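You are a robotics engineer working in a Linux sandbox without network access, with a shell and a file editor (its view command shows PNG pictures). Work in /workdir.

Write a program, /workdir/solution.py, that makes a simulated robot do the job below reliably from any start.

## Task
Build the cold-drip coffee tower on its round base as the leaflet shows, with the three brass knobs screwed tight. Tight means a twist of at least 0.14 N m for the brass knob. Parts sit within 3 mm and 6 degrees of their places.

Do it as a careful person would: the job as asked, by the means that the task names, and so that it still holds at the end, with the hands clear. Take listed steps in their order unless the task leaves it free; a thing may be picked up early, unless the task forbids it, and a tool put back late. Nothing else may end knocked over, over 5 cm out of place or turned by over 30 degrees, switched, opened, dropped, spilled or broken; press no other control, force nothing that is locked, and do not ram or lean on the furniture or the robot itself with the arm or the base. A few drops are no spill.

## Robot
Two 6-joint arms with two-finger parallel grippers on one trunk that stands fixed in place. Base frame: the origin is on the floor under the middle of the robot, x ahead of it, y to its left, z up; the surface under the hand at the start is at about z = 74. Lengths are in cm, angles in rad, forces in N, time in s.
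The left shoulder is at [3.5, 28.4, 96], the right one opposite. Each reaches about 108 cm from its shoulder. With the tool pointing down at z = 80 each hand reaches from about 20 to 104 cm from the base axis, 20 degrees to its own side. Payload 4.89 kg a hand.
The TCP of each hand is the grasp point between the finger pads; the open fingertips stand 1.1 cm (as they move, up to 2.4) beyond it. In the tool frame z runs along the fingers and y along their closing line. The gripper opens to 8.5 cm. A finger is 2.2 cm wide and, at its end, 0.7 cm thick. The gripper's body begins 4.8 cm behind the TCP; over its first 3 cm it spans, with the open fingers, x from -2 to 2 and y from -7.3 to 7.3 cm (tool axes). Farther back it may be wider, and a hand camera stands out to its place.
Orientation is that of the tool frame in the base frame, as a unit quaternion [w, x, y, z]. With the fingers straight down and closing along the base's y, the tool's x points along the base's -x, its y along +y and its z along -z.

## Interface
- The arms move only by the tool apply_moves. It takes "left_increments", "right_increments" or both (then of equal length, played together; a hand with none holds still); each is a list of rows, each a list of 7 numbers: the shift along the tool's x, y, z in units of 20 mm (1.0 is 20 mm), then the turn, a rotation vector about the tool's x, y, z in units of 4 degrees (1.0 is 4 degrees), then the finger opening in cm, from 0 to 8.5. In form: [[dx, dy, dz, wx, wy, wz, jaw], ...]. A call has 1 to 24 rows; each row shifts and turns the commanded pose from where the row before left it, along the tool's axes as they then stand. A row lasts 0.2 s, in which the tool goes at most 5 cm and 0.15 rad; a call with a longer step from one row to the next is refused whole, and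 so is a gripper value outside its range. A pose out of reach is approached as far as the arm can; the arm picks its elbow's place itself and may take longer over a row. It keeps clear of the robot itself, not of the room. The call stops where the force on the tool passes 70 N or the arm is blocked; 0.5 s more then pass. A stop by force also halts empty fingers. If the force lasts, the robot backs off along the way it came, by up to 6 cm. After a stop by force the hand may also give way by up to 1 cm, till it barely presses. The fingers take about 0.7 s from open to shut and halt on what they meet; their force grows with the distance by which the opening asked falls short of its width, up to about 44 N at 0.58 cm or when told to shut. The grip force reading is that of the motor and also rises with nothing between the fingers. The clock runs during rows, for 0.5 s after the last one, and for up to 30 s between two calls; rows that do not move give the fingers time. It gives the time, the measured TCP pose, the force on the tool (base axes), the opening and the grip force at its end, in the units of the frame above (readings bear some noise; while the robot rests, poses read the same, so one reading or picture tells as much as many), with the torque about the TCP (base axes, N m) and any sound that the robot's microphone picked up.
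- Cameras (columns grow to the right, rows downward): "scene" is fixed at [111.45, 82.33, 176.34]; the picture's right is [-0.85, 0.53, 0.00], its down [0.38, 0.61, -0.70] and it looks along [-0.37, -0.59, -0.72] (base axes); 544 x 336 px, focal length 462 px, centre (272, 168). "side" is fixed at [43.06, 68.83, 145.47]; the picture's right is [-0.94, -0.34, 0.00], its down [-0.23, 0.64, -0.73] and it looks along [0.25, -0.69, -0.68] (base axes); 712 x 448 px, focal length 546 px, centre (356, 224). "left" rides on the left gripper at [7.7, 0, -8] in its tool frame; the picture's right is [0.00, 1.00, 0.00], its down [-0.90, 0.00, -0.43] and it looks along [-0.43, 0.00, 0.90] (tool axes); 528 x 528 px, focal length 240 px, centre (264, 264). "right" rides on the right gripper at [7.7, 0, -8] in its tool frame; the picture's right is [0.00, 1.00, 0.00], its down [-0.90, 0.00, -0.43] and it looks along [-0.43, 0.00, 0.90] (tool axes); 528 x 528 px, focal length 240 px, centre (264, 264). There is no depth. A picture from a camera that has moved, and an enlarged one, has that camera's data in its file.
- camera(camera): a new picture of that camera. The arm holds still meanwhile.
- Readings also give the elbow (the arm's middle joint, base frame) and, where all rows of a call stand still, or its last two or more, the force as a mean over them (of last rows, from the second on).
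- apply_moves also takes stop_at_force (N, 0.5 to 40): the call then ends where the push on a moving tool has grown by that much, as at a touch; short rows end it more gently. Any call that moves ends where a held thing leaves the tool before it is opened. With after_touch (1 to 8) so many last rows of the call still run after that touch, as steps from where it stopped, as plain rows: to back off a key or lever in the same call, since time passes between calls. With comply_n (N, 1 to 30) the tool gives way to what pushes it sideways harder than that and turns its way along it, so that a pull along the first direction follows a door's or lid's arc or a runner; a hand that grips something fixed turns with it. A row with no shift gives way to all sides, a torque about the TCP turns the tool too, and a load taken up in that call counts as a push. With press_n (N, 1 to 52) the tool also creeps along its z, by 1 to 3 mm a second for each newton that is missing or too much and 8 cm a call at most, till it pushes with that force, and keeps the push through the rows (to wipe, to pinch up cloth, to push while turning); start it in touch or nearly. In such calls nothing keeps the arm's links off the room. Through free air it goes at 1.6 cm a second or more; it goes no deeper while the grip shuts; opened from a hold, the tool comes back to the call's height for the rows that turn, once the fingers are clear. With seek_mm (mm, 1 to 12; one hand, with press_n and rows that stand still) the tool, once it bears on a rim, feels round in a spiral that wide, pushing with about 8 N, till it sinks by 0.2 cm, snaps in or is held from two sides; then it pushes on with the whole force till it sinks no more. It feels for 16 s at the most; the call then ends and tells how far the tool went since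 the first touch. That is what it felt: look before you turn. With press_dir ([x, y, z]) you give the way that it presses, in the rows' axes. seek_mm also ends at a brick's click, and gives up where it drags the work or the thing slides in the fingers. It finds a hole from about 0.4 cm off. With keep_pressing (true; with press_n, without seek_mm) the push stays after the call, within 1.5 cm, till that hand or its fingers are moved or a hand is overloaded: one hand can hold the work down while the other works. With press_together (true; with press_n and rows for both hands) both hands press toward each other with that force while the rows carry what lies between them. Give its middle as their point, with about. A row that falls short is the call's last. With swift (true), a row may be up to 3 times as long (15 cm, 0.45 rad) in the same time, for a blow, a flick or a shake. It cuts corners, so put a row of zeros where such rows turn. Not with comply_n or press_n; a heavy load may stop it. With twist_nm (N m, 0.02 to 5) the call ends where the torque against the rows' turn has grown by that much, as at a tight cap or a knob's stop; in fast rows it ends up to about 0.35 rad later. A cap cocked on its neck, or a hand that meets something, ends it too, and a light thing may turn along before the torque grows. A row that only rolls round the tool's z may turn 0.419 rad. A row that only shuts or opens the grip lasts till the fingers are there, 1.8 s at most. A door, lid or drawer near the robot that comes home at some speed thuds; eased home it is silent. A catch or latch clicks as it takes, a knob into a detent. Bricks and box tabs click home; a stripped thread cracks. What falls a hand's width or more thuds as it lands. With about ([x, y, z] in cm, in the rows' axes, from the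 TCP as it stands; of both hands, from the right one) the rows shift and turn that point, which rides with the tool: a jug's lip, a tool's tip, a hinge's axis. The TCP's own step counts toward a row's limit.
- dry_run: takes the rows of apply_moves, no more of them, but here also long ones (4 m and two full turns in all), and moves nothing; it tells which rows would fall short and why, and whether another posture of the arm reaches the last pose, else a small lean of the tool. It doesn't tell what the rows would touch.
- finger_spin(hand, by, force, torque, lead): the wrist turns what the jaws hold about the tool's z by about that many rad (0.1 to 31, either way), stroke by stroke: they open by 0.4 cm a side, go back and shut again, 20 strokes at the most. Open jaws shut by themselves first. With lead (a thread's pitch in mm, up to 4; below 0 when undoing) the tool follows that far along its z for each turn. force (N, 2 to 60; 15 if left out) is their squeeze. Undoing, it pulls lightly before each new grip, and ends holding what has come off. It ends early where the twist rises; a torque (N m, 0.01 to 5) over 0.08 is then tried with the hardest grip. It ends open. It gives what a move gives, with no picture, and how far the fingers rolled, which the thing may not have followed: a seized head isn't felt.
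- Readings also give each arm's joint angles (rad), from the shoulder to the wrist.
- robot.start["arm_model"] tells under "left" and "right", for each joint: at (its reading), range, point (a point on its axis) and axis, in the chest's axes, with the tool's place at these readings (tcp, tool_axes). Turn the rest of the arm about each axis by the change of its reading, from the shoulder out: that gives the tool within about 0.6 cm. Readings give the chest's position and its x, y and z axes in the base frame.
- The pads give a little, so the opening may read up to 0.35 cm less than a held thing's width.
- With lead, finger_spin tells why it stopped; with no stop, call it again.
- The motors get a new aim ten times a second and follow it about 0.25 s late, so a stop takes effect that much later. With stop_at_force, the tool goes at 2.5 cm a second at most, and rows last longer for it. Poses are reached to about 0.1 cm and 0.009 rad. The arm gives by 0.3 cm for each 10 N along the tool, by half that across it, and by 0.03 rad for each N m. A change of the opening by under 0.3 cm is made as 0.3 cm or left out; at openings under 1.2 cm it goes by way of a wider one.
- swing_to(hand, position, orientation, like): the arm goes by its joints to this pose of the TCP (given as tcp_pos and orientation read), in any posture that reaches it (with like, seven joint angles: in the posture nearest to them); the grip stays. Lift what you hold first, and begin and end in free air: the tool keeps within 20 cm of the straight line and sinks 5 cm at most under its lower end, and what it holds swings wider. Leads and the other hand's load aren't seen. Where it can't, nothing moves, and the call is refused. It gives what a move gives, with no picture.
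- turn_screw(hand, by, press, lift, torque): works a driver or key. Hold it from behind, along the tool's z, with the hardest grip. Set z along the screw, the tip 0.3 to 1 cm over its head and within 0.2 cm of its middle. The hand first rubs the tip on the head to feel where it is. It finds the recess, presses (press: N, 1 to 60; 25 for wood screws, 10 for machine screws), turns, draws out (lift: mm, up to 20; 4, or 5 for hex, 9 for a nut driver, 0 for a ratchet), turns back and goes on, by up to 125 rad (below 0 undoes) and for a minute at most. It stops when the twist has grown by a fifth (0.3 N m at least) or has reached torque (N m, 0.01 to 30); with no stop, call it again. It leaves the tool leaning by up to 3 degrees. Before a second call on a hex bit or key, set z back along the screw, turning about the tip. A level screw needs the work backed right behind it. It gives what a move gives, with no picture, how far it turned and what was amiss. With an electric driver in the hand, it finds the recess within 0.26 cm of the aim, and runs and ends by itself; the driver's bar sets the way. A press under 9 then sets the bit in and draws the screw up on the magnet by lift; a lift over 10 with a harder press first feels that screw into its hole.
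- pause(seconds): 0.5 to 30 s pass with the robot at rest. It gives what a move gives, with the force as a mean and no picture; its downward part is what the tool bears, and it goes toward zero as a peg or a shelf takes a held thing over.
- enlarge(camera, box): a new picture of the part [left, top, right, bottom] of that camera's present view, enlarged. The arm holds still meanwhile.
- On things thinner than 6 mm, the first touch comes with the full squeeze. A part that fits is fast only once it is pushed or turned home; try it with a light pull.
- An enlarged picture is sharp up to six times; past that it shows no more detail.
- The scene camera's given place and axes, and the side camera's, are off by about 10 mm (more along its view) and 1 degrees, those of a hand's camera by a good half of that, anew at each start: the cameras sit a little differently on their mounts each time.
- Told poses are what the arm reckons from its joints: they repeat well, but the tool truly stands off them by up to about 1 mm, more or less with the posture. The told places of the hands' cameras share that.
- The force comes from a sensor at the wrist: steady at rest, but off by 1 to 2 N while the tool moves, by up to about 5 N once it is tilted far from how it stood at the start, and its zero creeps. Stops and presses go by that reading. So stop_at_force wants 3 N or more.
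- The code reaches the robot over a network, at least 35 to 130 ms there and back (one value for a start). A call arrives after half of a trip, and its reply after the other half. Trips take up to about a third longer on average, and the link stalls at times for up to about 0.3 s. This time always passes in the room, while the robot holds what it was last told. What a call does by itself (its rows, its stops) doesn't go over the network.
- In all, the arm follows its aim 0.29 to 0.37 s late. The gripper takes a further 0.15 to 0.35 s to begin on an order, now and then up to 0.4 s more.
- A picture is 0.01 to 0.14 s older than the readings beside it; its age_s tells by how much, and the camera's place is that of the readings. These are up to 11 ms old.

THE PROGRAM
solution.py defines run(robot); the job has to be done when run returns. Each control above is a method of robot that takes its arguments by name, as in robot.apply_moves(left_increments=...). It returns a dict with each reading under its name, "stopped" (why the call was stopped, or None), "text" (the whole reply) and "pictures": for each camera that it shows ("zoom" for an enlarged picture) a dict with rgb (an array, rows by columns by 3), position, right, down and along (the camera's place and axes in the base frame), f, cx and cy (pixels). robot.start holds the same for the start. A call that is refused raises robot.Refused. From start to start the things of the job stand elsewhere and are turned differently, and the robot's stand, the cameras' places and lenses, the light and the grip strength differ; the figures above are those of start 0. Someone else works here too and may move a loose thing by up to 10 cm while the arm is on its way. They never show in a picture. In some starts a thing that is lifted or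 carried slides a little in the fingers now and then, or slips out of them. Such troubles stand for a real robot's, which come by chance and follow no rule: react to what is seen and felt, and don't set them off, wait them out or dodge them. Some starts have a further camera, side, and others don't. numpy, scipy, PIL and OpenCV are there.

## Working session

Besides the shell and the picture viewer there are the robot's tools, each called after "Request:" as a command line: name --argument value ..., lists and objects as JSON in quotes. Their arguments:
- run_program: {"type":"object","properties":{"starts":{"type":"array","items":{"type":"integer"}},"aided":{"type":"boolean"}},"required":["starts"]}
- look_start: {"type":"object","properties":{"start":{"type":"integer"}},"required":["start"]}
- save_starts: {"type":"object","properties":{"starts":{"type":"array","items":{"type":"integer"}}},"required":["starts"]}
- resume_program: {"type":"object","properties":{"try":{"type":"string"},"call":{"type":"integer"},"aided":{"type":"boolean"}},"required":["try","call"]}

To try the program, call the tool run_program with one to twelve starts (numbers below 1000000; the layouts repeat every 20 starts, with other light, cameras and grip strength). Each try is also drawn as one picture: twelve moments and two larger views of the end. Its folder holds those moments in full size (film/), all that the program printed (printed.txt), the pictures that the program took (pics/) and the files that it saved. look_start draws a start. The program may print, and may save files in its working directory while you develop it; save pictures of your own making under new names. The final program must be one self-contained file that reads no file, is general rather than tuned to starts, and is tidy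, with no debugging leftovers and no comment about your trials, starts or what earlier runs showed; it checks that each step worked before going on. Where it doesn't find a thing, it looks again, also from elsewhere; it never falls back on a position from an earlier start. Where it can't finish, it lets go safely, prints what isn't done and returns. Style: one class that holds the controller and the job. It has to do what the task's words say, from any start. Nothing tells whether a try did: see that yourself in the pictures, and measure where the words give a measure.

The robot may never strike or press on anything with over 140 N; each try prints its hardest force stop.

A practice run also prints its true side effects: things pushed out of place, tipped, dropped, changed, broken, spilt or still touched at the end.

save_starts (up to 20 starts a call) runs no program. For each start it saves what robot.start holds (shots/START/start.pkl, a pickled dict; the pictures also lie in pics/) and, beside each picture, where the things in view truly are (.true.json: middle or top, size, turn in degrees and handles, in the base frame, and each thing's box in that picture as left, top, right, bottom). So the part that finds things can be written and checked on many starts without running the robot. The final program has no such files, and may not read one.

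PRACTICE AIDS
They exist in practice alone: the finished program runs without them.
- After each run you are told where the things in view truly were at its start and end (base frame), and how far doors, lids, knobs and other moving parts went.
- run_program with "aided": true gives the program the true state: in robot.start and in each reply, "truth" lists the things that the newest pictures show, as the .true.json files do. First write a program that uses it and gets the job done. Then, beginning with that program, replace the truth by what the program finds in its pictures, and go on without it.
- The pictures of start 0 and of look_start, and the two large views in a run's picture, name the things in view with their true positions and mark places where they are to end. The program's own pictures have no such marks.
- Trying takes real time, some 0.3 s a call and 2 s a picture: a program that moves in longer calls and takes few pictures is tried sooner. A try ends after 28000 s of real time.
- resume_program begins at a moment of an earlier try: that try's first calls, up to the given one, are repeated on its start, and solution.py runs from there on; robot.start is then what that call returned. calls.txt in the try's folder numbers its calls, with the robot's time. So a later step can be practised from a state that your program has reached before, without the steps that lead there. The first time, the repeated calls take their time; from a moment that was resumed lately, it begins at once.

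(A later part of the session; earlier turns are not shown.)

```bash
cd /workdir && cat src/30_vision.py
```

```text
# ---------------------------------------------------------------- seeing

CAMERA_PLACE = np.array([7.7, 0.0, -8.0])   # in the tool's frame
CAMERA_PITCH = 0.445                        # between its line of sight and the tool's z
CAMERA = pose_of(CAMERA_PLACE, turn(-Y * CAMERA_PITCH) @ turn(Z * np.pi / 2))
PICTURE_SIZE, FOCAL_LENGTH = 528, 240
ARM_TO_ARM = (0.15,) * 3 + (0.005,) * 3     # how far the two arms' reckonings may disagree
COLOUR_WEIGHTS = (1.0, 1.4, 1.4)
FAINT = 0.08                                # the step in a picture that counts as half an edge


def colour_planes(rgb):
    """Brightness, redness and yellowness, on log scales so that shade leaves the last two alone."""
    r, g, b = np.moveaxis(np.log(cv2.GaussianBlur(rgb.astype(np.float32), (0, 0), 0.8) + 12), -1, 0)
    return np.dstack([(r + g + b) / 3, r - g, g - b])


def project(view, points):
    local = carry(inverse(view.pose), points)
    return view.middle + view.f * local[..., :2] / np.maximum(local[..., 2:], 1e-3)


def sample(view, points, image=None):
    """The colours at which a view shows points, and which of them lie in the picture."""
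    pixels = (project(view, points) - 0.5).astype(np.float32)
    colours = cv2.remap(view.image if image is None else image, pixels.reshape(len(pixels), -1, 2), None,
                        cv2.INTER_LINEAR, borderMode=cv2.BORDER_REPLICATE)
    return colours.reshape(*pixels.shape[:-1], -1), ((pixels > 1) & (pixels < PICTURE_SIZE - 2)).all(-1)


def edge_field(colours):
    """The edges in a picture: their strength times the cosine and the sine of twice their direction."""
    dx, dy = (cv2.Sobel(colours, -1, *order, scale=0.25) * np.float32(COLOUR_WEIGHTS) for order in ((1, 0), (0, 1)))
    xx, yy, xy = (dx * dx).sum(2), (dy * dy).sum(2), (dx * dy).sum(2)
    return np.dstack([xx - yy, 2 * xy]) / (xx + yy + np.float32(FAINT ** 2))[..., None]


def behind_fingers(view, points):
    """Which points the camera's own gripper hides."""
    to_tool = inverse(view.tool)
    eye, local = carry(to_tool, view.pose[:3, 3]), carry(to_tool, points)
    hidden = np.zeros(local.shape[:-1], bool)
    for x in (2.0, 1.2, 0.4, -0.4, -1.2):
        share = (eye[0] - x) / np.maximum(eye[0] - local[..., 0], 1e-6)
        y, z = (np.abs(eye[1] + share * (local[..., 1] - eye[1])), eye[2] + share * (local[..., 2] - eye[2]))
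        tip = tip_length(view.gap)
        pad = (x < 1.5) & (z < tip + 0.1) & (y > view.gap / 2 - 0.05) & (y < view.gap / 2 + 1.6)
        links = (z < tip - 3.2) & ((y > view.gap / 2 - 0.1 + 0.7 * np.minimum(z - tip + 4.5, 0)) | (z < -4.3))
        hidden |= (share < 1) & (pad | links)
    return hidden


def behind_other_arm(view, points):
    middles, radii = view.other_arm
    sights, middles = points - view.pose[:3, 3], middles[0] - view.pose[:3, 3]
    along = np.minimum(unit(sights) @ middles.T, norm(sights)[:, None])
    aside = norm(middles) ** 2 - 2 * along * (unit(sights) @ middles.T) + along ** 2
    return ((aside < (1.1 * radii + 0.25) ** 2) & (along > 0)).any(1)


def seen_edges(view, form, pose, screens=()):
    """The edge points of a part that a view shows, with their directions along and across the edge."""
    eye = view.pose[:3, 3]
    points, along = outline(form, carry(inverse(pose), eye))
    points, along = carry(pose, points), along @ pose[:3, :3].T
    across = np.cross(unit(points - eye), along)
    keep = (norm(across) > 0.2) & ~behind_fingers(view, points) & ~behind_other_arm(view, points)
    for screen in screens:
        if norm(screen.pose[:3, 3] - pose[:3, 3]) < 30:
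            lines = carry(inverse(screen.pose), sight_lines(points[keep], eye))
            within_glass = screen.form.glass & (norm(lines[:, 0, :2]) < screen.form.radius)
            keep[keep] = within_glass | (depth_in(screen.form, lines).max(1) < 0.03)
    return points[keep], along[keep], unit(across[keep])


def find_edges(view, points, along, across, reach):
    """For each model point, the offset of the best edge across it within reach, and its strength (0 to 1)."""
    pixel = norm(points - view.pose[:3, 3]).mean() / view.f
    reach = max(reach, 1.5 * pixel)
    step = max(0.6 * pixel, reach / 16)
    count = int(np.ceil(reach / step))
    offsets = np.arange(-count - 3, count + 4) * step
    line = points[:, None] + offsets[:, None] * across[:, None]
    colours, inside = zip(*(sample(view, line + s * along[:, None]) for s in (-0.07, 0.0, 0.07)))
    profile = np.mean(colours, 0) * COLOUR_WEIGHTS
    steps = norm(profile[:, 4:] - profile[:, :-4])
    before, here, after = steps[:, :-2], steps[:, 1:-1], steps[:, 2:]
    strength = here ** 2 / (here ** 2 + FAINT ** 2) * ((here >= before) & (here > after))
    merit = np.sqrt(here) * strength * np.exp(-2 * (offsets[3:-3] / reach) ** 2)
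    best = (np.arange(len(points)), merit.argmax(1))
    fine = 0.5 * (after - before)[best] / np.maximum((2 * here - before - after)[best], 1e-6)
    return offsets[3:-3][best[1]] + step * np.clip(fine, -0.5, 0.5), strength[best] * inside[1].all(1), inside[1].all(1)


def edge_equations(view, form, pose, reach, screens=()):
    """One view's evidence on a part's pose: edge points, directions across, offsets and weights."""
    points, along, across = seen_edges(view, form, pose, screens)
    if len(points):
        offset, strength, inside = find_edges(view, points, along, across, reach)
        return points[inside], across[inside], offset[inside], strength[inside]
    return points, across, np.zeros(0), np.zeros(0)


def robust_step(rows, offsets, weights, scale, prior, drift):
    """Least squares that discounts outliers; drift is how far the unknowns have left their priors."""
    step = np.zeros(rows.shape[1])
    stiffness = 1 / np.square(prior)
    for width in (2.0, 1.2, 0.8, 0.8):
        w = weights / (1 + ((offsets - rows @ step) / (width * scale)) ** 2) ** 2 / (9 * scale ** 2)
        step = np.linalg.solve((rows.T * w) @ rows + np.diag(stiffness), (rows.T * w) @ offsets - stiffness * drift)
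    return step


def nudged(pose, step, frame):
    """A pose after a shift and a turn, both given in the axes and about the origin of a frame."""
    pose = frame @ pose_of(step[:3], turn(step[3:6])) @ inverse(frame) @ pose
    return pose_of(pose[:3, 3], turn(turn_vector(pose)))


def motion_rows(points, across, frame):
    """How far edge points move across their edges for a small shift and turn in a frame."""
    return np.hstack([across @ frame[:3, :3], np.cross(points - frame[:3, 3], across) @ frame[:3, :3]])


def fit(views, form, pose, prior, reaches=(0.6, 0.4, 0.25, 0.15, 0.1, 0.1), frame=None, screens=()):
    """Fits a part's pose to the edges in views; returns it with the share of its edges that were found.

    prior holds how far it may be off in shift and turn, along the axes of frame.
    """
    drift, quality = np.zeros(6), 0.0
    for reach in reaches if views else ():
        about = pose_of(carry(pose, form.height / 2 * Z)) if frame is None else frame
        found = [edge_equations(view, form, pose, reach, screens) for view in views]
        points, across, offsets, weights = (np.concatenate(column) for column in zip(*found))
        if len(points) < 12:
            return pose, 0.0
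        rows = motion_rows(points, across, about)
        step = robust_step(rows, offsets, weights, 0.4 * reach, np.asarray(prior), drift)
        pose, drift = nudged(pose, step, about), drift + step
        quality = np.mean(weights * (np.abs(offsets - rows @ step) < 0.07))
    return pose, quality


def fit_jointly(own, side, unknowns, screens, reaches=(0.4, 0.3, 0.2, 0.15, 0.1)):
    """Fits parts to two views at once, and with them how far the side view's arm is off from the other.

    Each unknown is a part, a prior and the frame of that prior. The parts' poses and trusts are updated.
    """
    parts, priors, frames = zip(*unknowns)
    priors, frames = np.concatenate([*priors, ARM_TO_ARM]), [*frames, pose_of(own.tool[:3, 3])]
    drift = np.zeros(len(priors))
    for reach in reaches:
        found = []
        for (index, part), view in product(enumerate(parts), (own, side)):
            points, across, offsets, weights = edge_equations(view, part.form, part.pose, reach, without(screens, part))
            rows = np.zeros((len(points), len(frames), 6))
            rows[:, index] = motion_rows(points, across, frames[index])
            rows[:, -1] = -motion_rows(points, across, frames[-1]) * (view is side)
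            found.append((rows.reshape(-1, len(priors)), offsets, weights, np.full(len(points), index)))
        rows, offsets, weights, owners = (np.concatenate(column) for column in zip(*found))
        step = robust_step(rows, offsets, weights, 0.4 * reach, priors, drift)
        for thing, frame, nudge in zip([*parts, side], frames, step.reshape(-1, 6)):
            thing.pose = nudged(thing.pose, nudge, frame)
        drift += step
    matched = weights * (np.abs(offsets - rows @ step) < 0.07)
    for index, part in enumerate(parts):
        part.trust = matched[owners == index].sum() / max(np.sum(owners == index), 12)


def slid_poses(views, part, pads, screens, count):
    """The poses to which a part has most likely slid and swung between the pads of a gripper."""
    slides = np.array([(x, 0, z) for x, z in product(np.arange(-1.5, 1.51, 0.1), repeat=2)]) @ pads[:3, :3].T
    swings = np.arange(-0.4, 0.4, 0.12 / max(part.form.height, 2 * part.form.radius))
    moves = [pads @ pose_of(axes=turn(Y * swing)) @ inverse(pads) for swing in swings]
    scores = np.zeros((len(moves), len(slides)))
    for view in views:
        points, along, _ = seen_edges(view, part.form, part.pose, screens)
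        points, along = points[::len(points) // 120 + 1], along[::len(points) // 120 + 1]
        field = cv2.GaussianBlur(edge_field(view.image), (0, 0), 0.05 * view.f / norm((pads - view.pose)[:3, 3]))
        for score, move in zip(scores, moves if len(points) else ()):
            swung = carry(move, points)
            run = project(view, swung + 0.01 * along @ move[:3, :3].T) - project(view, swung)
            angles = 2 * np.arctan2(run[:, 0], -run[:, 1])
            edges, inside = sample(view, swung + slides[:, None], field)
            score += np.mean(inside * (edges[..., 0] * np.cos(angles) + edges[..., 1] * np.sin(angles)), 1)
    poses, probe = [], part.form.edges[::len(part.form.edges) // 12, :3]
    for index in np.argsort(-scores, axis=None)[:3000]:
        pose = shifted(moves[index // len(slides)] @ part.pose, slides[index % len(slides)])
        if len(poses) < count and all(norm(carry(pose, probe) - carry(other, probe)).max() > 0.45 for other in poses):
            poses.append(pose)
    return poses


# ---------------------------------------------------------------- finding

TABLE = 74.0
CELL = 0.25
ON_TABLE = (1, 1, 1e-3, 1e-4, 1e-4, 1e-4)       # priors for fit
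TURNED_ON_TABLE = (1, 1, 1e-3, 1e-4, 1e-4, 0.2)
PROPPED = (1, 1, 1, 0.15, 0.15, 0.2)


def table_tint(views):
    """The colour of the table top in a camera's views: that of most of their tan pixels."""
    pixels = np.vstack([view.image[::4, ::4].reshape(-1, 3) for view in views])
    return np.median(pixels[(pixels[:, 2] > 0.22) & (pixels[:, 1] < 0.45)], 0)


def level_grid(middle, half_sizes):
    xs, ys = (np.arange(m - h, m + h, CELL) for m, h in zip(middle, half_sizes))
    return np.dstack(np.broadcast_arrays(xs[:, None], ys[None], 0.0))


def plan_view(view, grid, z):
    """A view redrawn on a level plane, less the table's colour, and where it shows that plane."""
    colours, inside = sample(view, grid + z * Z)
    inside[inside] = ~behind_fingers(view, grid[inside] + z * Z)
    return colours - view.table.astype(np.float32), inside.astype(np.float32)


def ring_kernel(inner, outer):
    size = int(outer / CELL) + 2
    a, b = np.mgrid[-size:size + 1, -size:size + 1] * CELL
    r = np.hypot(a, b)
    kernel = np.clip((outer - r) / CELL + 0.5, 0, 1) * np.clip((r - inner) / CELL + 0.5 + (inner <= 0), 0, 1)
    return (kernel / kernel.sum()).astype(np.float32), np.arctan2(a, b)


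def ring_mean(image, inner, outer):
    return cv2.filter2D(image, -1, ring_kernel(inner, outer)[0], borderType=cv2.BORDER_CONSTANT)


def roundness(colours, inside, radius, slack):
    """How well the edges of a plan view follow a circle about each of its cells."""
    kernel, angle = ring_kernel(radius - slack, radius + slack)
    return sum(cv2.filter2D(field * inside, -1, (kernel * wave).astype(np.float32), borderType=cv2.BORDER_CONSTANT)
               for field, wave in zip(cv2.split(edge_field(colours)), (np.cos(2 * angle), np.sin(2 * angle))))


def face_of(form):
    """The ring (inner radius, outer radius, z) on which a standing part shows its own colour."""
    if form.glass:
        return 1.0, 0.8 * form.rounds[0][0], form.height / 2
    if form.dome:
        return 0.0, 0.8 * form.radius, form.height - form.dome
    return max([bore[0] + 0.1 for bore in form.bores], default=0.0), form.radius - 0.15, form.height


def likeness(form, colour):
    """How much a colour, taken relative to the table's, is that of a part (0 to 1)."""
    size = norm(form.tint[1:])
    along = colour[..., 1:] @ form.tint[1:] / size
    aside = colour[..., 1:] @ np.array([-form.tint[2], form.tint[1]]) / size
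    miss = ((colour[..., 0] - form.tint[0]) / 0.6) ** 2 + ((along - size) / (0.03 + 0.45 * size)) ** 2
    return np.exp(-0.5 * (miss + (aside / (0.05 + 0.25 * size)) ** 2))


def peaks(score, grid, count, apart):
    score, places = score.copy(), []
    for _ in range(count):
        cell = np.unravel_index(score.argmax(), score.shape)
        if score[cell] <= 0.02:
            break
        places.append(grid[cell])
        score[norm(grid - grid[cell]) < apart] = 0
    return places


def likely_places(views, form, grid, foot, count):
    """Where a round part may stand with its foot at a height, the likeliest place first."""
    inner, outer, face_z = face_of(form)
    radius, _, rim_z = max(form.rounds, key=lambda piece: piece[2])
    total, seen = 0.0, 0.0
    for view in views:
        colours, inside = plan_view(view, grid, foot + rim_z)
        if inside.any():
            edge = roundness(colours, inside, radius, 0.12 + 0.03 * radius)
            share = ring_mean(inside, 0, radius + 0.3)
            if face_z != rim_z:
                colours, inside = plan_view(view, grid, foot + face_z)
            tint = ring_mean(colours * inside[..., None], inner, outer) / (ring_mean(inside, inner, outer)[..., None] + 1e-3)
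            total = total + share ** 2 * np.maximum(edge, 0) * (0.15 + likeness(form, tint))
            seen = seen + share ** 3
    return peaks(total / (seen + 0.4), grid, count, min(form.radius, 3.0)) if np.ndim(total) else []


def showing(views, form, pose):
    """The views that show most of a part."""
    points = carry(pose, form.edges[::7, :3])
    return [v for v in views if np.mean(sample(v, points[None])[1] & ~behind_fingers(v, points)) > 0.7]


def colour_match(views, form, pose):
    inner, outer, z = face_of(form)
    points = carry(pose, np.linspace(inner, outer, 6)[1:-1, None, None] * radial(socket_angles(24)) + z * Z)
    matches = []
    for view in views:
        colours, inside = sample(view, points)
        inside &= ~behind_fingers(view, points)
        if inside.any():
            matches.append(likeness(form, np.median(colours[inside], 0) - view.table))
    return np.mean(matches) if matches else 0.0


def socket_yaw(views, form, pose):
    """The yaw at which the sockets of the base or a shelf fall on dark spots, and how dark the palest is."""
    angles = socket_angles(180)
    radii = SOCKET_RADIUS + np.linspace(-0.35, 0.35, 5)
    points = carry(pose, radii[:, None, None] * radial(angles) + form.height * Z)
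    dark = []
    for view in views:
        colours, inside = sample(view, points)
        bright = colours[..., 0].mean(0)
        around = np.minimum(np.roll(bright, 6), np.roll(bright, -6))
        dark.append(np.where(inside.all(0), around - bright, np.nan))
    dark = np.nansum(dark, 0) / np.maximum(np.isfinite(dark).sum(0), 1)
    dark = np.mean([np.roll(dark, k) for k in (-1, 0, 1)], 0).reshape(form.sockets, -1)
    best = np.minimum(dark, 0.5).mean(0).argmax()
    return angles[best], np.sort(dark[:, best])[form.sockets // 3]


def examine(views, name, pose):
    """Fits a part to where it roughly lies on the table; returns its pose and the trust in that (0 to 1)."""
    form = SHAPES[name]
    views = showing(views, form, pose)
    if not views:
        return pose, 0.0
    if not form.sockets:
        pose, quality = fit(views, form, pose, ON_TABLE, (0.4, 0.25, 0.15, 0.1))
        return pose, quality * np.sqrt(colour_match(views, form, pose))
    plain = shape(form.rounds, bores=form.bores)
    prior = (1, 1, 0.6, 1e-3, 1e-3, 0.2) if name == "base" else PROPPED
    leans = [0 * Z] if name == "base" else [0 * Z, *(0.15 * radial(socket_angles(3)))]
    pose, quality = max((fit(views, plain, pose @ pose_of(3 * norm(lean) * Z, turn(lean)), prior, (1, 0.8, 0.6, 0.4, 0.3))
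                         for lean in leans), key=lambda result: result[1])
    for _ in range(2):
        pose = pose @ upright(0 * Z, socket_yaw(views, form, pose)[0])
        pose, quality = fit(views, form, pose, prior, (0.6, 0.4, 0.25, 0.15, 0.1))
    six_holes = socket_yaw(views, SHAPES["middle shelf"], pose @ upright((form.height - 1.38) * Z))[1] > 0.15
    return pose, quality * (1.0 if six_holes == (form.sockets == 6) else 0.4)


def sightings_of(views, name, grid, table, count):
    """The places in a grid where a round part may be, as (trust, pose), the best first."""
    foot = table + (1.2 if "shelf" in name else 0.0)
    found = [examine(views, name, upright(place + foot * Z))[::-1]
             for place in likely_places(views, SHAPES[name], grid, foot, count)]
    return sorted(found, key=lambda sighting: -sighting[0])


def fit_mount(views, rough):
    """Finds how a hand's camera sits on its mount from views all round the base, whose pose is roughly known.

    Returns the mount, the base's pose and the share of its edges that they explain.
    """
    form, mount, drift, sighted = SHAPES["base"], np.eye(4), np.zeros(12), []
    base = upright([*rough[:2, 3], TABLE], yaw_of(rough))
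    for view in views:
        for trust, pose in sightings_of([view], "base", level_grid(rough[:2, 3], (13, 13)), rough[2, 3], 1):
            if trust > 0.55:
                pose = upright(pose[:3, 3], yaw_of(base) + wrap(yaw_of(pose) - yaw_of(base), 2 * np.pi / 3))
                sighted.append((view, inverse(view.pose) @ pose))
    if len(sighted) < 4:
        return mount, base, 0.0
    prior = np.array([2, 2, 0.08, 1e-3, 1e-3, 0.2] + [0.7] * 3 + [0.015] * 3)
    for stage, reach in enumerate((1.5, 0.6, 0.3, 0.2, 0.15, 0.1, 0.1, 0.1)):
        rows, offsets, weights = [], [], []
        for view, sighting in sighted:
            view.pose = view.told @ mount
            pose = view.pose @ sighting if stage < 3 else base
            points, across, offset, weight = edge_equations(view, form, pose, 0.1 if stage < 3 else reach)
            axes, arm = view.pose[:3, :3], points - view.pose[:3, 3]
            rows.append(np.hstack([across, np.cross(points - base[:3, 3], across),
                                   -across @ axes, -np.cross(arm, across) @ axes]))
            offsets.append(offset + np.sum(across * (points - carry(base @ inverse(pose), points)), 1))
            weights.append(weight)
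        rows, offsets, weights = np.vstack(rows), np.concatenate(offsets), np.concatenate(weights)
        step = robust_step(rows, offsets, weights, 0.4 * reach, prior, drift)
        base, mount = nudged(base, step, pose_of(base[:3, 3])), mount @ pose_of(step[6:9], turn(step[9:]))
        drift += step
    return mount, base, np.mean(weights * (np.abs(offsets - rows @ step) < 0.07))


def rack_pose(views, grid):
    """Where the rack stands, but for a half turn: where all views show wood at each of its six posts."""
    hull, seen = 1.0, 0
    for view in views:
        plans = [plan_view(view, grid, TABLE + z) for z in (4.5, 7.5, 10.5)]
        wood = np.min([np.clip(c[..., 1] / 0.2, 0, 1) * np.clip(-c[..., 0] / 0.2, 0, 1) for c, _ in plans], 0)
        inside = np.min([inside for _, inside in plans], 0)
        hull, seen = np.minimum(hull, np.where(inside > 0, ring_mean(wood, 0, 0.8), 1)), seen + inside
    hull = np.sqrt(np.maximum(hull * (seen >= 2), 0)).astype(np.float32)
    posts = [place for name, place in RACK if "post" in name]
    gaps = [(u, v, 0) for u in (-3, 3) for v in (-3, 0, 3)]
    best = (0.0, np.eye(4))
    for yaw in np.linspace(0, np.pi, 45, False):
        kernel = np.zeros((61, 61), np.float32)
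        for places, weight in ((posts, 1), (gaps, -1)):
            kernel[tuple(np.round(carry(upright(0 * Z, yaw), places)[:, :2].T / CELL).astype(int) + 30)] = weight
        score = cv2.filter2D(hull, -1, kernel, borderType=cv2.BORDER_CONSTANT)
        if score.max() > best[0]:
            best = (score.max(), upright(grid[np.unravel_index(score.argmax(), score.shape)] + TABLE * Z, yaw))
    return best[1]


def rack_parts(views, grid):
    """The rack, and the posts and the stem in it, the right way round."""
    rough, choices = rack_pose(views, grid), []
    for rack in (rough, rough @ upright(0 * Z, np.pi)):
        for reaches in ((0.9, 0.6, 0.35, 0.2), (0.5, 0.3, 0.2)):
            blocks = [part_at("rack", rack @ pose_of(u * X)) for u in (-3.0, 6.0)]
            posts = [part_at(name, rack @ pose_of(place)) for name, place in RACK[:6]]
            for post in posts:
                others = [other for other in blocks + posts if other is not post]
                post.pose, post.trust = fit(showing(views, post.form, post.pose), post.form, post.pose,
                                            TURNED_ON_TABLE, reaches, screens=others)
            rack = through([place for _, place in RACK[:6]], [post.pose[:3, 3] for post in posts],
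                           [post.trust ** 3 + 1e-6 for post in posts])
        parts = [part_at(name, rack @ pose_of(place), np.mean([post.trust for post in posts])) for name, place in RACK]
        choices.append((parts[0].trust, blocks, parts))
    return max(choices, key=lambda choice: choice[0])[1:]


def clutter_map(views, grid):
    """Which cells of a grid are anything but bare table."""
    odd, seen = 0.0, 0.0
    for view in views:
        colours, inside = plan_view(view, grid, TABLE)
        fine, coarse = (cv2.GaussianBlur(colours[..., 0], (0, 0), width) for width in (1.0, 3.0))
        odd = odd + inside * ((norm(colours[..., 1:]) > 0.16) | (np.abs(fine - coarse) > 0.09) | (coarse < -0.8))
        seen = seen + inside
    return (odd >= 0.6 * seen).astype(np.float32)
```

```bash
cd /workdir && cat src/35_strays.py src/40_hand.py
```

```text
# ---------------------------------------------------------------- finding what has fallen

FREE = (0.6, 0.6, 0.6, 0.15, 0.15, 0.15)        # a prior for fit


def on_plan(view, points, grid, z):
    """The columns and rows at which points show in a plan view."""
    eye = view.pose[:3, 3]
    hits = eye + (points - eye) * ((eye[2] - z) / np.maximum(eye[2] - points[..., 2], 1.0))[..., None]
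    return ((hits - grid[0, 0])[..., 1::-1] / CELL).astype(np.float32)


def fill_outline(image, cells, value):
    return cv2.fillConvexPoly(image, cv2.convexHull(np.round(cells).astype(np.int32)), value)


def leads(views, form, grid, clutter, things, count):
    """Places on the table, away from known things and clutter, that have a part's colour or its round outline."""
    z, total, seen = TABLE + min(form.radius, form.height / 2), 0.0, 0.0
    for view in views:
        colours, inside = plan_view(view, grid, z)
        for thing in things:
            if thing.form.tint.any():
                fill_outline(inside, on_plan(view, body_of(thing), grid, z), 0.0)
        inside = cv2.erode(inside, np.ones((5, 5), np.uint8))
        total, seen = total + inside * likeness(form, colours), seen + inside
    tinted = ring_mean((1 - 0.8 * clutter) * total / (seen + 0.5), 0, max(form.height / 3, form.radius))
    rounded = [place for place in (likely_places(views, form, grid, TABLE, 20) if form.height < 3 else ())
               if all(norm((place - middle_of(thing))[:2]) > min(spread_of(thing), 3) for thing in things)]
    places = []
    for place in chain(*zip_longest(peaks(tinted, grid, count, max(form.height / 2, form.radius) + 2), rounded)):
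        if place is not None and all(norm(place - other) > 3 for other in places):
            places.append(place)
    return [place + TABLE * Z for place in places[:count]]


def attitudes(name):
    """Axes in which a part may lie, so close together that one of them is near enough for a fit."""
    form = SHAPES[name]
    step = min(1.4 / max(form.height, form.radius), 0.3)
    quarter = int(np.pi / 2 / step) + 1
    leans = np.linspace(0, np.pi, 2 * quarter + 1)[:quarter + 1 if name in EITHER_WAY_UP else None]
    return [turn(Z * yaw) @ turn(Y * lean) for lean in leans
            for yaw in socket_angles(int(2 * np.pi * np.sin(lean) / step) + (5 if form.squares else 1))]


def match_map(view, planes, form, pose, grid, z):
    """How well a part's outline and colour suit a plan view, with the part's middle on each of its cells."""
    points, along = outline(form, carry(inverse(pose), view.pose[:3, 3]))
    cells = on_plan(view, carry(pose, points), grid, z)
    angles = 2 * bearing((on_plan(view, carry(pose, points + 0.1 * along), grid, z) - cells).T)
    cells -= on_plan(view, carry(pose, form.height / 2 * Z), grid, z)
    size = int(np.abs(cells).max()) + 2
    kernels = np.zeros((3, 2 * size + 1, 2 * size + 1), np.float32)
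    for kernel, wave in zip(kernels, (np.cos(angles), np.sin(angles))):
        np.add.at(kernel, tuple(np.round(cells + size).astype(int).T[::-1]), -wave / len(points))
    kernels[2] /= fill_outline(kernels[2], cells + size, 1.0).sum()
    cosine, sine, colour = (cv2.filter2D(plane, -1, kernel, borderType=cv2.BORDER_CONSTANT)
                            for plane, kernel in zip(planes, kernels))
    return np.maximum(cosine + sine, 0) * (0.4 + colour)


def likely_poses(views, name, place):
    """Poses in which a part may lie near a place or a little above it, the likeliest first."""
    form, z, found, plans = SHAPES[name], place[2] + 1.5, [], []
    span = 4.0 + max(form.height, form.radius) / 8
    middles, grid = (level_grid(place[:2], (span + rim,) * 2) for rim in (0, max(form.height / 2, form.radius) + 3))
    for view in views:
        colours, inside = plan_view(view, grid, z)
        edges = cv2.GaussianBlur(edge_field(colours) * inside[..., None], (0, 0), 0.6)
        plans.append([*cv2.split(edges), (likeness(form, colours) * inside).astype(np.float32)])
    for axes in attitudes(name):
        pose = resting(form, axes, place)
        middle = carry(pose, form.height / 2 * Z)
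        spots = np.vstack([middles + (middle[2] + lift) * Z for lift in np.arange(0, 3.6, 0.5)])
        score = sum(cv2.remap(match_map(view, planes, form, pose, grid, z), on_plan(view, spots, grid, z), None,
                              cv2.INTER_LINEAR) for view, planes in zip(views, plans))
        found.append((score.max(), shifted(pose, spots.reshape(-1, 3)[score.argmax()] - middle)))
    return [pose for _, pose in sorted(found, key=lambda match: -match[0])]


def overlaps(part, things):
    """Whether a part would be inside the table or one of things."""
    body = body_of(part)
    return body[:, 2].min() < TABLE - 0.5 or any(
        depth_in(thing.form, carry(inverse(thing.pose), body)).max() > min(0.5, 0.5 * thing.form.radius)
        or part.form.glass and thing.form.glass and norm(middle_of(part) - middle_of(thing)) < 4 for thing in things)


def tint_share(views, part):
    """How much a part, in any pose, shows its own colour (0 to 1)."""
    points = middle_of(part) + 0.7 * (body_of(part) - middle_of(part))
    return np.mean([likeness(part.form, np.median(sample(view, points[None])[0][0], 0) - view.table) for view in views])


def settled(views, part, things):
    """A part that is near the table made to lie on it, squarely if the views agree."""
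    axes, place = part.pose[:3, :3], np.append(middle_of(part)[:2], TABLE)
    if body_of(part)[:, 2].min() > TABLE + 0.4:
        return part
    up = max((*axes.T, *-axes.T), key=lambda axis: axis[2])
    askew, square = (part_at(part.name, *fit(views, part.form, resting(part.form, lie, place), TURNED_ON_TABLE,
                                             (0.3, 0.2, 0.15, 0.1), screens=things))
                     for lie in (axes, turn(np.arccos(min(up[2], 1)) * unit(np.cross(up, Z))) @ axes))
    return square if square.trust > 0.93 * askew.trust else askew


def stray_near(views, name, place, things):
    """The best fit of a part, in any pose, near a place."""
    form, tried, best = SHAPES[name], [], part_at(name, pose_of(place), 0.0)
    for pose in likely_poses(views, name, place)[:300]:
        ends = carry(pose, [-2 * Z, (form.height + 2) * Z])
        if len(tried) == 10 or any(norm(ends - other).max() < 1.5 for other in tried):
            continue
        if not overlaps(part_at(name, pose), things):
            tried.append(ends)
            pose = fit(views, form, pose, FREE, (0.6, 0.45, 0.3), screens=things)[0]
            if form.sockets:
                pose = pose @ upright(0 * Z, socket_yaw(views, form, pose)[0])
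            part = part_at(name, *fit(views, form, pose, FREE, (0.3, 0.2, 0.15, 0.1), screens=things))
            part = settled(views, part, things)
            part.trust *= np.sqrt(0.4 + 0.6 * tint_share(views, part))
            if part.trust > best.trust and not overlaps(part, things):
                best = part
    return best


# ---------------------------------------------------------------- the arms

DOWN = np.diag([-1.0, 1.0, -1.0])   # the tool's axes with the fingers down and the camera toward the robot
SIDE = {"left": 1, "right": -1}
ARM_FOOT = {hand: np.array([6.0, 42.0 * SIDE[hand], 96.0]) for hand in HANDS}
UPPER_ARM, FOREARM, WRIST_OFFSET, WRIST_LINK, HAND_LENGTH = 42.5, 39.2, 13.3, 10.0, 24.2
WIDE_OPEN = 8.5


def tip_length(gap):
    """How far the fingertips stand beyond the TCP at an opening."""
    return np.sqrt(5.75 ** 2 - (gap / 2 - 0.55) ** 2) - 3.3


def tool_axes(yaw, tilt):
    """The tool turned about the vertical, with its fingers tilted forward about their closing line."""
    return turn(Z * yaw) @ turn(-Y * tilt) @ DOWN


def heading(hand, place):
    return bearing(place - ARM_FOOT[hand])


def steering(hand, pose):
    """A tool pose as place, lean and yaw, with the yaw counted so that the wrist never passes its stop."""
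    axes, ahead = pose[:3, :3] @ DOWN, heading(hand, pose[:3, 3])
    yaw = ahead + wrap(2 * np.arctan2(*Rotation.from_matrix(axes).as_quat()[2:]) - ahead)
    return np.array([*pose[:3, 3], *turn_vector(turn(-Z * yaw) @ axes)[:2], yaw])


def between(hand, start, end, step, eased=False):
    """The poses on the straight way from start to end, at most a step apart."""
    first, change = steering(hand, start), steering(hand, end) - steering(hand, start)
    steps = max(norm(change[:3]) / step, (norm(change[3:5]) + abs(change[5])) / 0.14, 1e-3)
    shares = np.linspace(0, 1, int(np.ceil(steps * (1.5 if eased else 1.0))) + 1)
    if eased:
        shares = shares ** 2 * (3 - 2 * shares)
    return [pose_of(v[:3], turn(Z * v[5]) @ turn([v[3], v[4], 0]) @ DOWN) for v in first + shares[:, None] * change]


def detours(hand, ends):
    """Stops for a way between two poses: ever higher over them, then ever more aside and leaning as well."""
    lowest, chance = min(end[2, 3] for end in ends), np.random.default_rng(0)
    for stray, level in product(np.linspace(0, 1, 12), lowest + np.arange(0, 45, 3)):
        stops = []
        for end in ends:
            outward, (pull, aside, lean) = radial(heading(hand, end[:3, 3])), stray * chance.random(3)
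            across = np.cross(outward, Z)
            shift = max(level - end[2, 3], 0) * Z - 12 * pull * outward + 24 * (aside - stray / 2) * across
            stops += [pose_of(end[:3, 3] + shift, turn(0.5 * lean * across) @ end[:3, :3])] if shift.any() else []
        yield stops


def rows_through(poses, jaw):
    steps = [inverse(before) @ after for before, after in zip(poses, poses[1:])]
    return [[*(step[:3, 3] / 2).tolist(), *(np.degrees(turn_vector(step)) / 4).tolist(), jaw] for step in steps]


def arm_joints(hand, poses):
    """The joints from the wrist to the elbow for each tool pose, and the reach that the arm has to spare."""
    offset = SIDE[hand] * WRIST_OFFSET
    wrist = poses[:, :3, 3] - HAND_LENGTH * poses[:, :3, 2] - ARM_FOOT[hand]
    across = radial(bearing(wrist.T) + np.arcsin(np.clip(offset / norm(wrist[:, :2]), -1, 1)) + np.pi / 2)
    link = wrist - WRIST_LINK * unit(np.cross(poses[:, :3, 2], across))
    end = link + offset * across
    span = norm(end)[:, None]
    along = (UPPER_ARM ** 2 - FOREARM ** 2 + span ** 2) / (2 * span)
    elbow = along * unit(end) + np.sqrt(np.maximum(UPPER_ARM ** 2 - along ** 2, 0)) * np.cross(unit(end), across)
    return ARM_FOOT[hand] + np.stack([wrist, link, end, elbow], 1), UPPER_ARM + FOREARM - span[:, 0]


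def spare_reach(hand, poses):
    return arm_joints(hand, np.reshape(poses, (-1, 4, 4)))[1]


def hand_balls(gap):
    """Balls (x, y, z, radius) that fill the gripper and its camera, in the tool's frame."""
    tip, knuckle = tip_length(gap), 4.3 + gap / WIDE_OPEN
    half = [(x, gap / 2 + 0.65, tip - z, 0.65) for x in (-0.45, 0.45) for z in (0.65, 1.6, 2.6, 3.6)]
    half += [(x, gap / 2 + 0.35, tip - 0.3, 0.3) for x in (-0.8, 0.8)]
    half += [(0, gap / 2 + 1.4, tip - 5.0, 1.6), (0, knuckle, -6.3, 2.0), (0, knuckle, -8.5, 2.0), (0, 1.5, -6.9, 2.1)]
    middle = [(8.15, 0, -9.4, 2.5), (4.8, 0, -11, 2.0), (-4.1, 0, -9.7, 2.2)]
    middle += [(0, 0, -z, 4.2) for z in (11, 15, 19.5, 24, 27)]
    return np.vstack([half, np.multiply(half, (1, -1, 1, 1)), middle])


def arm_balls(hand, poses, gap, load=()):
    """The middles (poses x balls x 3) and radii of balls that fill an arm; load holds points in the tool's frame."""
    poses = np.reshape(poses, (-1, 4, 4))
    balls = np.vstack([hand_balls(gap), *([*point, 0.2] for point in load)])
    middles = [balls[:, :3] @ poses[:, :3, :3].transpose(0, 2, 1) + poses[:, None, :3, 3]]
    joints = arm_joints(hand, poses)[0]
    for index, shares in enumerate(((0.5, 1.0, 1.3), (0.4, 0.8, 1.15), np.linspace(0.1, 1, 8))):
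        middles.append(joints[:, index, None] + np.array(shares)[:, None] * np.diff(joints, axis=1)[:, index, None])
    middles = np.hstack(middles)
    return middles, np.append(balls[:, 3], np.full(middles.shape[1] - len(balls), 4.8))


def clearance(middles, radii, things, other_arm):
    """For each pose of an arm, the least gap between its balls and things, the table or the other arm."""
    gaps = np.where(radii > 1, middles[..., 2] - TABLE, np.inf)
    for thing in things:
        near = norm(middles - thing.pose[:3, 3]) < thing.form.radius + thing.form.height + 10
        gaps[near] = np.minimum(gaps[near], -depth_in(thing.form, carry(inverse(thing.pose), middles[near])))
    large = other_arm[1] > 1
    apart = cdist(middles.reshape(-1, 3), other_arm[0][0, large]) - other_arm[1][large] - 3.0
    return (np.minimum(gaps, apart.min(1).reshape(gaps.shape)) - radii).min(1)


# ---------------------------------------------------------------- the leaflet

def hold(width, floor, depth, side=0.0):
    """A grip from above: how wide the part is there, how low on it a fingertip may reach, how far the tips
    reach past the middle of the grip, and how far that middle lies from the part's axis."""
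    return Record(width=width, floor=floor, depth=depth, side=side)


SHELF_HOLD = hold(5.87, 0.2, 0.6, side=5.01)    # one finger in the middle hole and one on the rim
HOLDS = {
    "coaster": hold(5.8, 0.42, 0.35), "carafe": hold(5.7, 4.6, 1.3), "funnel": hold(5.6, 0.95, 0.4),
    "long post": hold(2.0, 10.7, 1.5), "middle shelf": SHELF_HOLD, "brew cylinder": hold(4.55, 5.8, 1.3),
    "basket": hold(5.0, 4.8, 1.3), "shower disk": hold(5.0, 0.87, 0.36), "short post": hold(2.0, 8.0, 1.3),
    "top shelf": SHELF_HOLD, "knob": hold(2.06, 0.3, 0.5), "flask": hold(5.75, 7.3, 1.3),
    "valve stem": hold(1.2, 10.9, 1.1), "flask lid": hold(5.7, 0.92, 0.45),
}


def step_of(name, support, seat, catches, socket=None, home=0.25, guide=None):
    """A part goes with its foot at the height seat over its support's. On its way down it can catch at the
    heights catches over that seat, first on its guide if it has one; below the height home it is in."""
    return Record(name=name, support=support, seat=seat, catches=catches, socket=socket, home=home, guide=guide)


STEPS = [Record(number=number, **vars(step)) for number, step in enumerate([
    step_of("base", None, 0.0, []),
    step_of("coaster", "base", 2.0, [0.4]),
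    step_of("carafe", "base", 3.2, [0.1]),
    step_of("funnel", "carafe", 6.5, [0.8]),
    *(step_of("long post", "base", 1.3, [1.1], angle) for angle in socket_angles(3)),
    step_of("middle shelf", "long post", 13.6, [1.1]),
    step_of("brew cylinder", "middle shelf", -2.17, [3.55]),
    step_of("basket", "brew cylinder", 3.0, [5.5]),
    step_of("shower disk", "basket", 5.97, [0.75]),
    *(step_of("short post", "middle shelf", 0.3, [1.1], angle + np.pi / 3) for angle in socket_angles(3)),
    step_of("top shelf", "short post", 10.6, [2.5, 1.0]),
    *(step_of("knob", "top shelf", 1.4, [1.05], angle, home=0.85) for angle in socket_angles(3)),
    step_of("flask", "top shelf", -0.75, [2.15]),
    step_of("valve stem", "flask", 0.4, [9.6, 3.5]),
    step_of("flask lid", "flask", 9.2, [4.4, 0.8], guide="valve stem"),
])]


def last_step_for(name):
    return [step for step in STEPS if step.name == name][-1]


def carry_height(step):
    """How far over its seat a part is brought in from the side."""
    return step.catches[0] + 2.0


def in_rack(name):
    return any(name == kind for kind, _ in RACK)


def named(things, *names):
    return [thing for thing in things if thing.name in names]


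def symmetry(form):
    """How many ways round a part fits its place; 0 for any way."""
    return form.sockets or 4 * bool(form.squares)


def ways_round(form, pose):
    return [pose @ upright(0 * Z, angle) for angle in socket_angles(symmetry(form) or 18)]


def seat_on(tower, step):
    """The pose in which a step's part is to end; tower holds the parts that are in place, by step number."""
    supports = [tower[number].pose for number in sorted(tower) if tower[number].name == step.support]
    if len(supports) > 1:
        return through(SOCKET_RADIUS * radial(socket_angles(3)), [carry(pose, step.seat * Z) for pose in supports])
    if step.socket is None:
        return supports[0] @ pose_of(step.seat * Z)
    return supports[0] @ upright(step.seat * Z + SOCKET_RADIUS * radial(step.socket), step.socket)


def built_up(tower, step):
    """A tower as it will stand when a step's turn comes."""
    tower = dict(tower)
    for earlier in STEPS[1:step.number]:
        tower.setdefault(earlier.number, part_at(earlier.name, seat_on(tower, earlier)))
    return tower


# ---------------------------------------------------------------- grips

TILTS = np.radians([0, 8, 16, -16, 24, 32, -32, 40])


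def grip_pose(name, middle, tilt, depth):
    """The tool's pose in a part's frame when the fingertips reach a depth past a point of it."""
    return pose_of(middle, tool_axes(0, tilt)) @ pose_of((depth - tip_length(HOLDS[name].width)) * Z)


def grip_set(name, grips, costs, slack):
    """Grips repeated all round a part, what each costs, and the opening with which the fingers come to it."""
    spins = np.array([upright(0 * Z, spin) for spin in socket_angles(4 if SHAPES[name].squares else 18)])
    return Record(grips=(spins[:, None] @ np.array(grips)).reshape(-1, 4, 4), costs=np.tile(costs, len(spins)),
                  opening=min(HOLDS[name].width + slack, WIDE_OPEN))


@cache
def top_grips(name):
    """The usual grips on the top of a part, one set for each tilt."""
    grip, sets = HOLDS[name], []
    for tilt in TILTS:
        z = grip.floor + grip.depth * np.cos(tilt) + 1.1 * np.sin(abs(tilt))
        grips = [grip_pose(name, side * Y + z * Z, tilt, grip.depth) for side in sorted({grip.side, -grip.side})]
        sets.append(grip_set(name, grips, [10 * abs(tilt)] * len(grips), 1.6 if grip.side else 2.2))
    return sets


@cache
def slant_grips(name):
    """Grips from any side and anywhere along a part, for one that has fallen; one set for each tilt."""
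    form, width, sets = SHAPES[name], HOLDS[name].width, []
    bands = [piece[1:] for piece in (*form.rounds, *form.squares) if abs(2 * piece[0] - width) < 0.2]
    tip, balls = tip_length(width), hand_balls(width)
    for (low, high), tilt in product(bands, np.radians(np.arange(-150, 151, 7.5))):
        beyond, grips, costs = 0.7 if high - low < 3 else -1.0, [], []
        for z, depth in product(np.linspace(low - beyond, high + beyond, 7), np.arange(-0.5, 1.4, 0.2)):
            grip = grip_pose(name, z * Z, tilt, depth)
            band, body = (carry(inverse(grip), p) for p in (np.arange(low, high, 0.1)[:, None] * Z, form.body))
            covered = np.clip(np.minimum(1.1 - np.abs(band[:, 0]), tip - band[:, 2]), 0, 0.5).sum() / 5
            in_palm = (np.abs(body[:, 0]) < 2.4) & (body[:, 2] < tip - 5.2)
            if covered > 0.2 and not in_palm.any() and max(depth_in(form, carry(grip, balls[:, :3])) + balls[:, 3]) < 0.25:
                grips.append(grip)
                costs.append(7 + 1.5 / min(covered, 1.5) + 0.1 * abs(z - (low + 3 * high) / 4))
        sets += [grip_set(name, grips, costs, 1.2)] if grips else []
    return sets


def hover_height(part):
    """How far over its grip the hand is clear of a part."""
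    return np.ptp(body_of(part)[:, 2]) - HOLDS[part.name].floor * (lean_of(part.pose) < 0.3) + 2.0


def drawn_back(poses, distance):
    """Tool poses moved as straight up as the fingers can slide along what is between them."""
    poses = np.array(poses)
    poses[..., :3, 3] += distance * unit(Z - poses[..., :3, 1] * poses[..., 2:3, 1])
    return poses


def grades(hand, poses, rise, gaps, things, other_arm, margin):
    """How good tool poses are, reached from rise above them; minus infinity where they will not do.

    gaps holds the fingers' openings, shut and open. The first of things is the base: far from it, where walls
    and the leaflet may stand, the hand may hardly lean outward.
    """
    lean, roll = np.arccos(np.clip(-poses[:, 2, 2], -1, 1)), np.abs(poses[:, 2, 1])
    ahead = bearing((poses[:, :3, 3] - ARM_FOOT[hand]).T)
    yaw = np.arctan2(-poses[:, 1, 0] - poses[:, 0, 1], poses[:, 1, 1] - poses[:, 0, 0])
    twist = np.abs(wrap(yaw - ahead) + 0.3 * ahead)
    balls, handle = hand_balls(gaps[0]), -27 * poses[:, :3, 2]
    heights = poses[:, 2, :3] @ balls[:, :3].T + poses[:, 2, 3:] - balls[:, 3] - TABLE
    x, y, z = (poses[:, :3, 3] + handle - things[0].pose[:3, 3]).T
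    outward = (x > 18) & (handle[:, 0] > 8) & (z < 32) | (np.abs(y) > 45) & (handle[:, 1] * np.sign(y) > 8)
    fine = (lean < 1.15) & (roll < 0.6) & (twist < 2.0) & (heights.min(1) > 0.12) & ~outward
    grade = 12 - twist - 2 * roll - 4 * np.maximum(lean - 0.7, 0) - np.maximum(2.5 - heights[:, balls[:, 3] > 1.7], 0).max(1)
    if fine.any():
        ends = (poses[fine], drawn_back(poses[fine], rise))
        room = np.minimum(*(clearance(*arm_balls(hand, end, gaps[1]), things, other_arm) for end in ends))
        reach = np.minimum(*(spare_reach(hand, end) for end in ends))
        grade[fine] += 1.5 * np.minimum(room, 1.8) + 0.4 * np.minimum(reach, 4)
        fine[fine] = (room >= margin) & (reach >= 1.0)
    return np.where(fine, grade, -np.inf)
```

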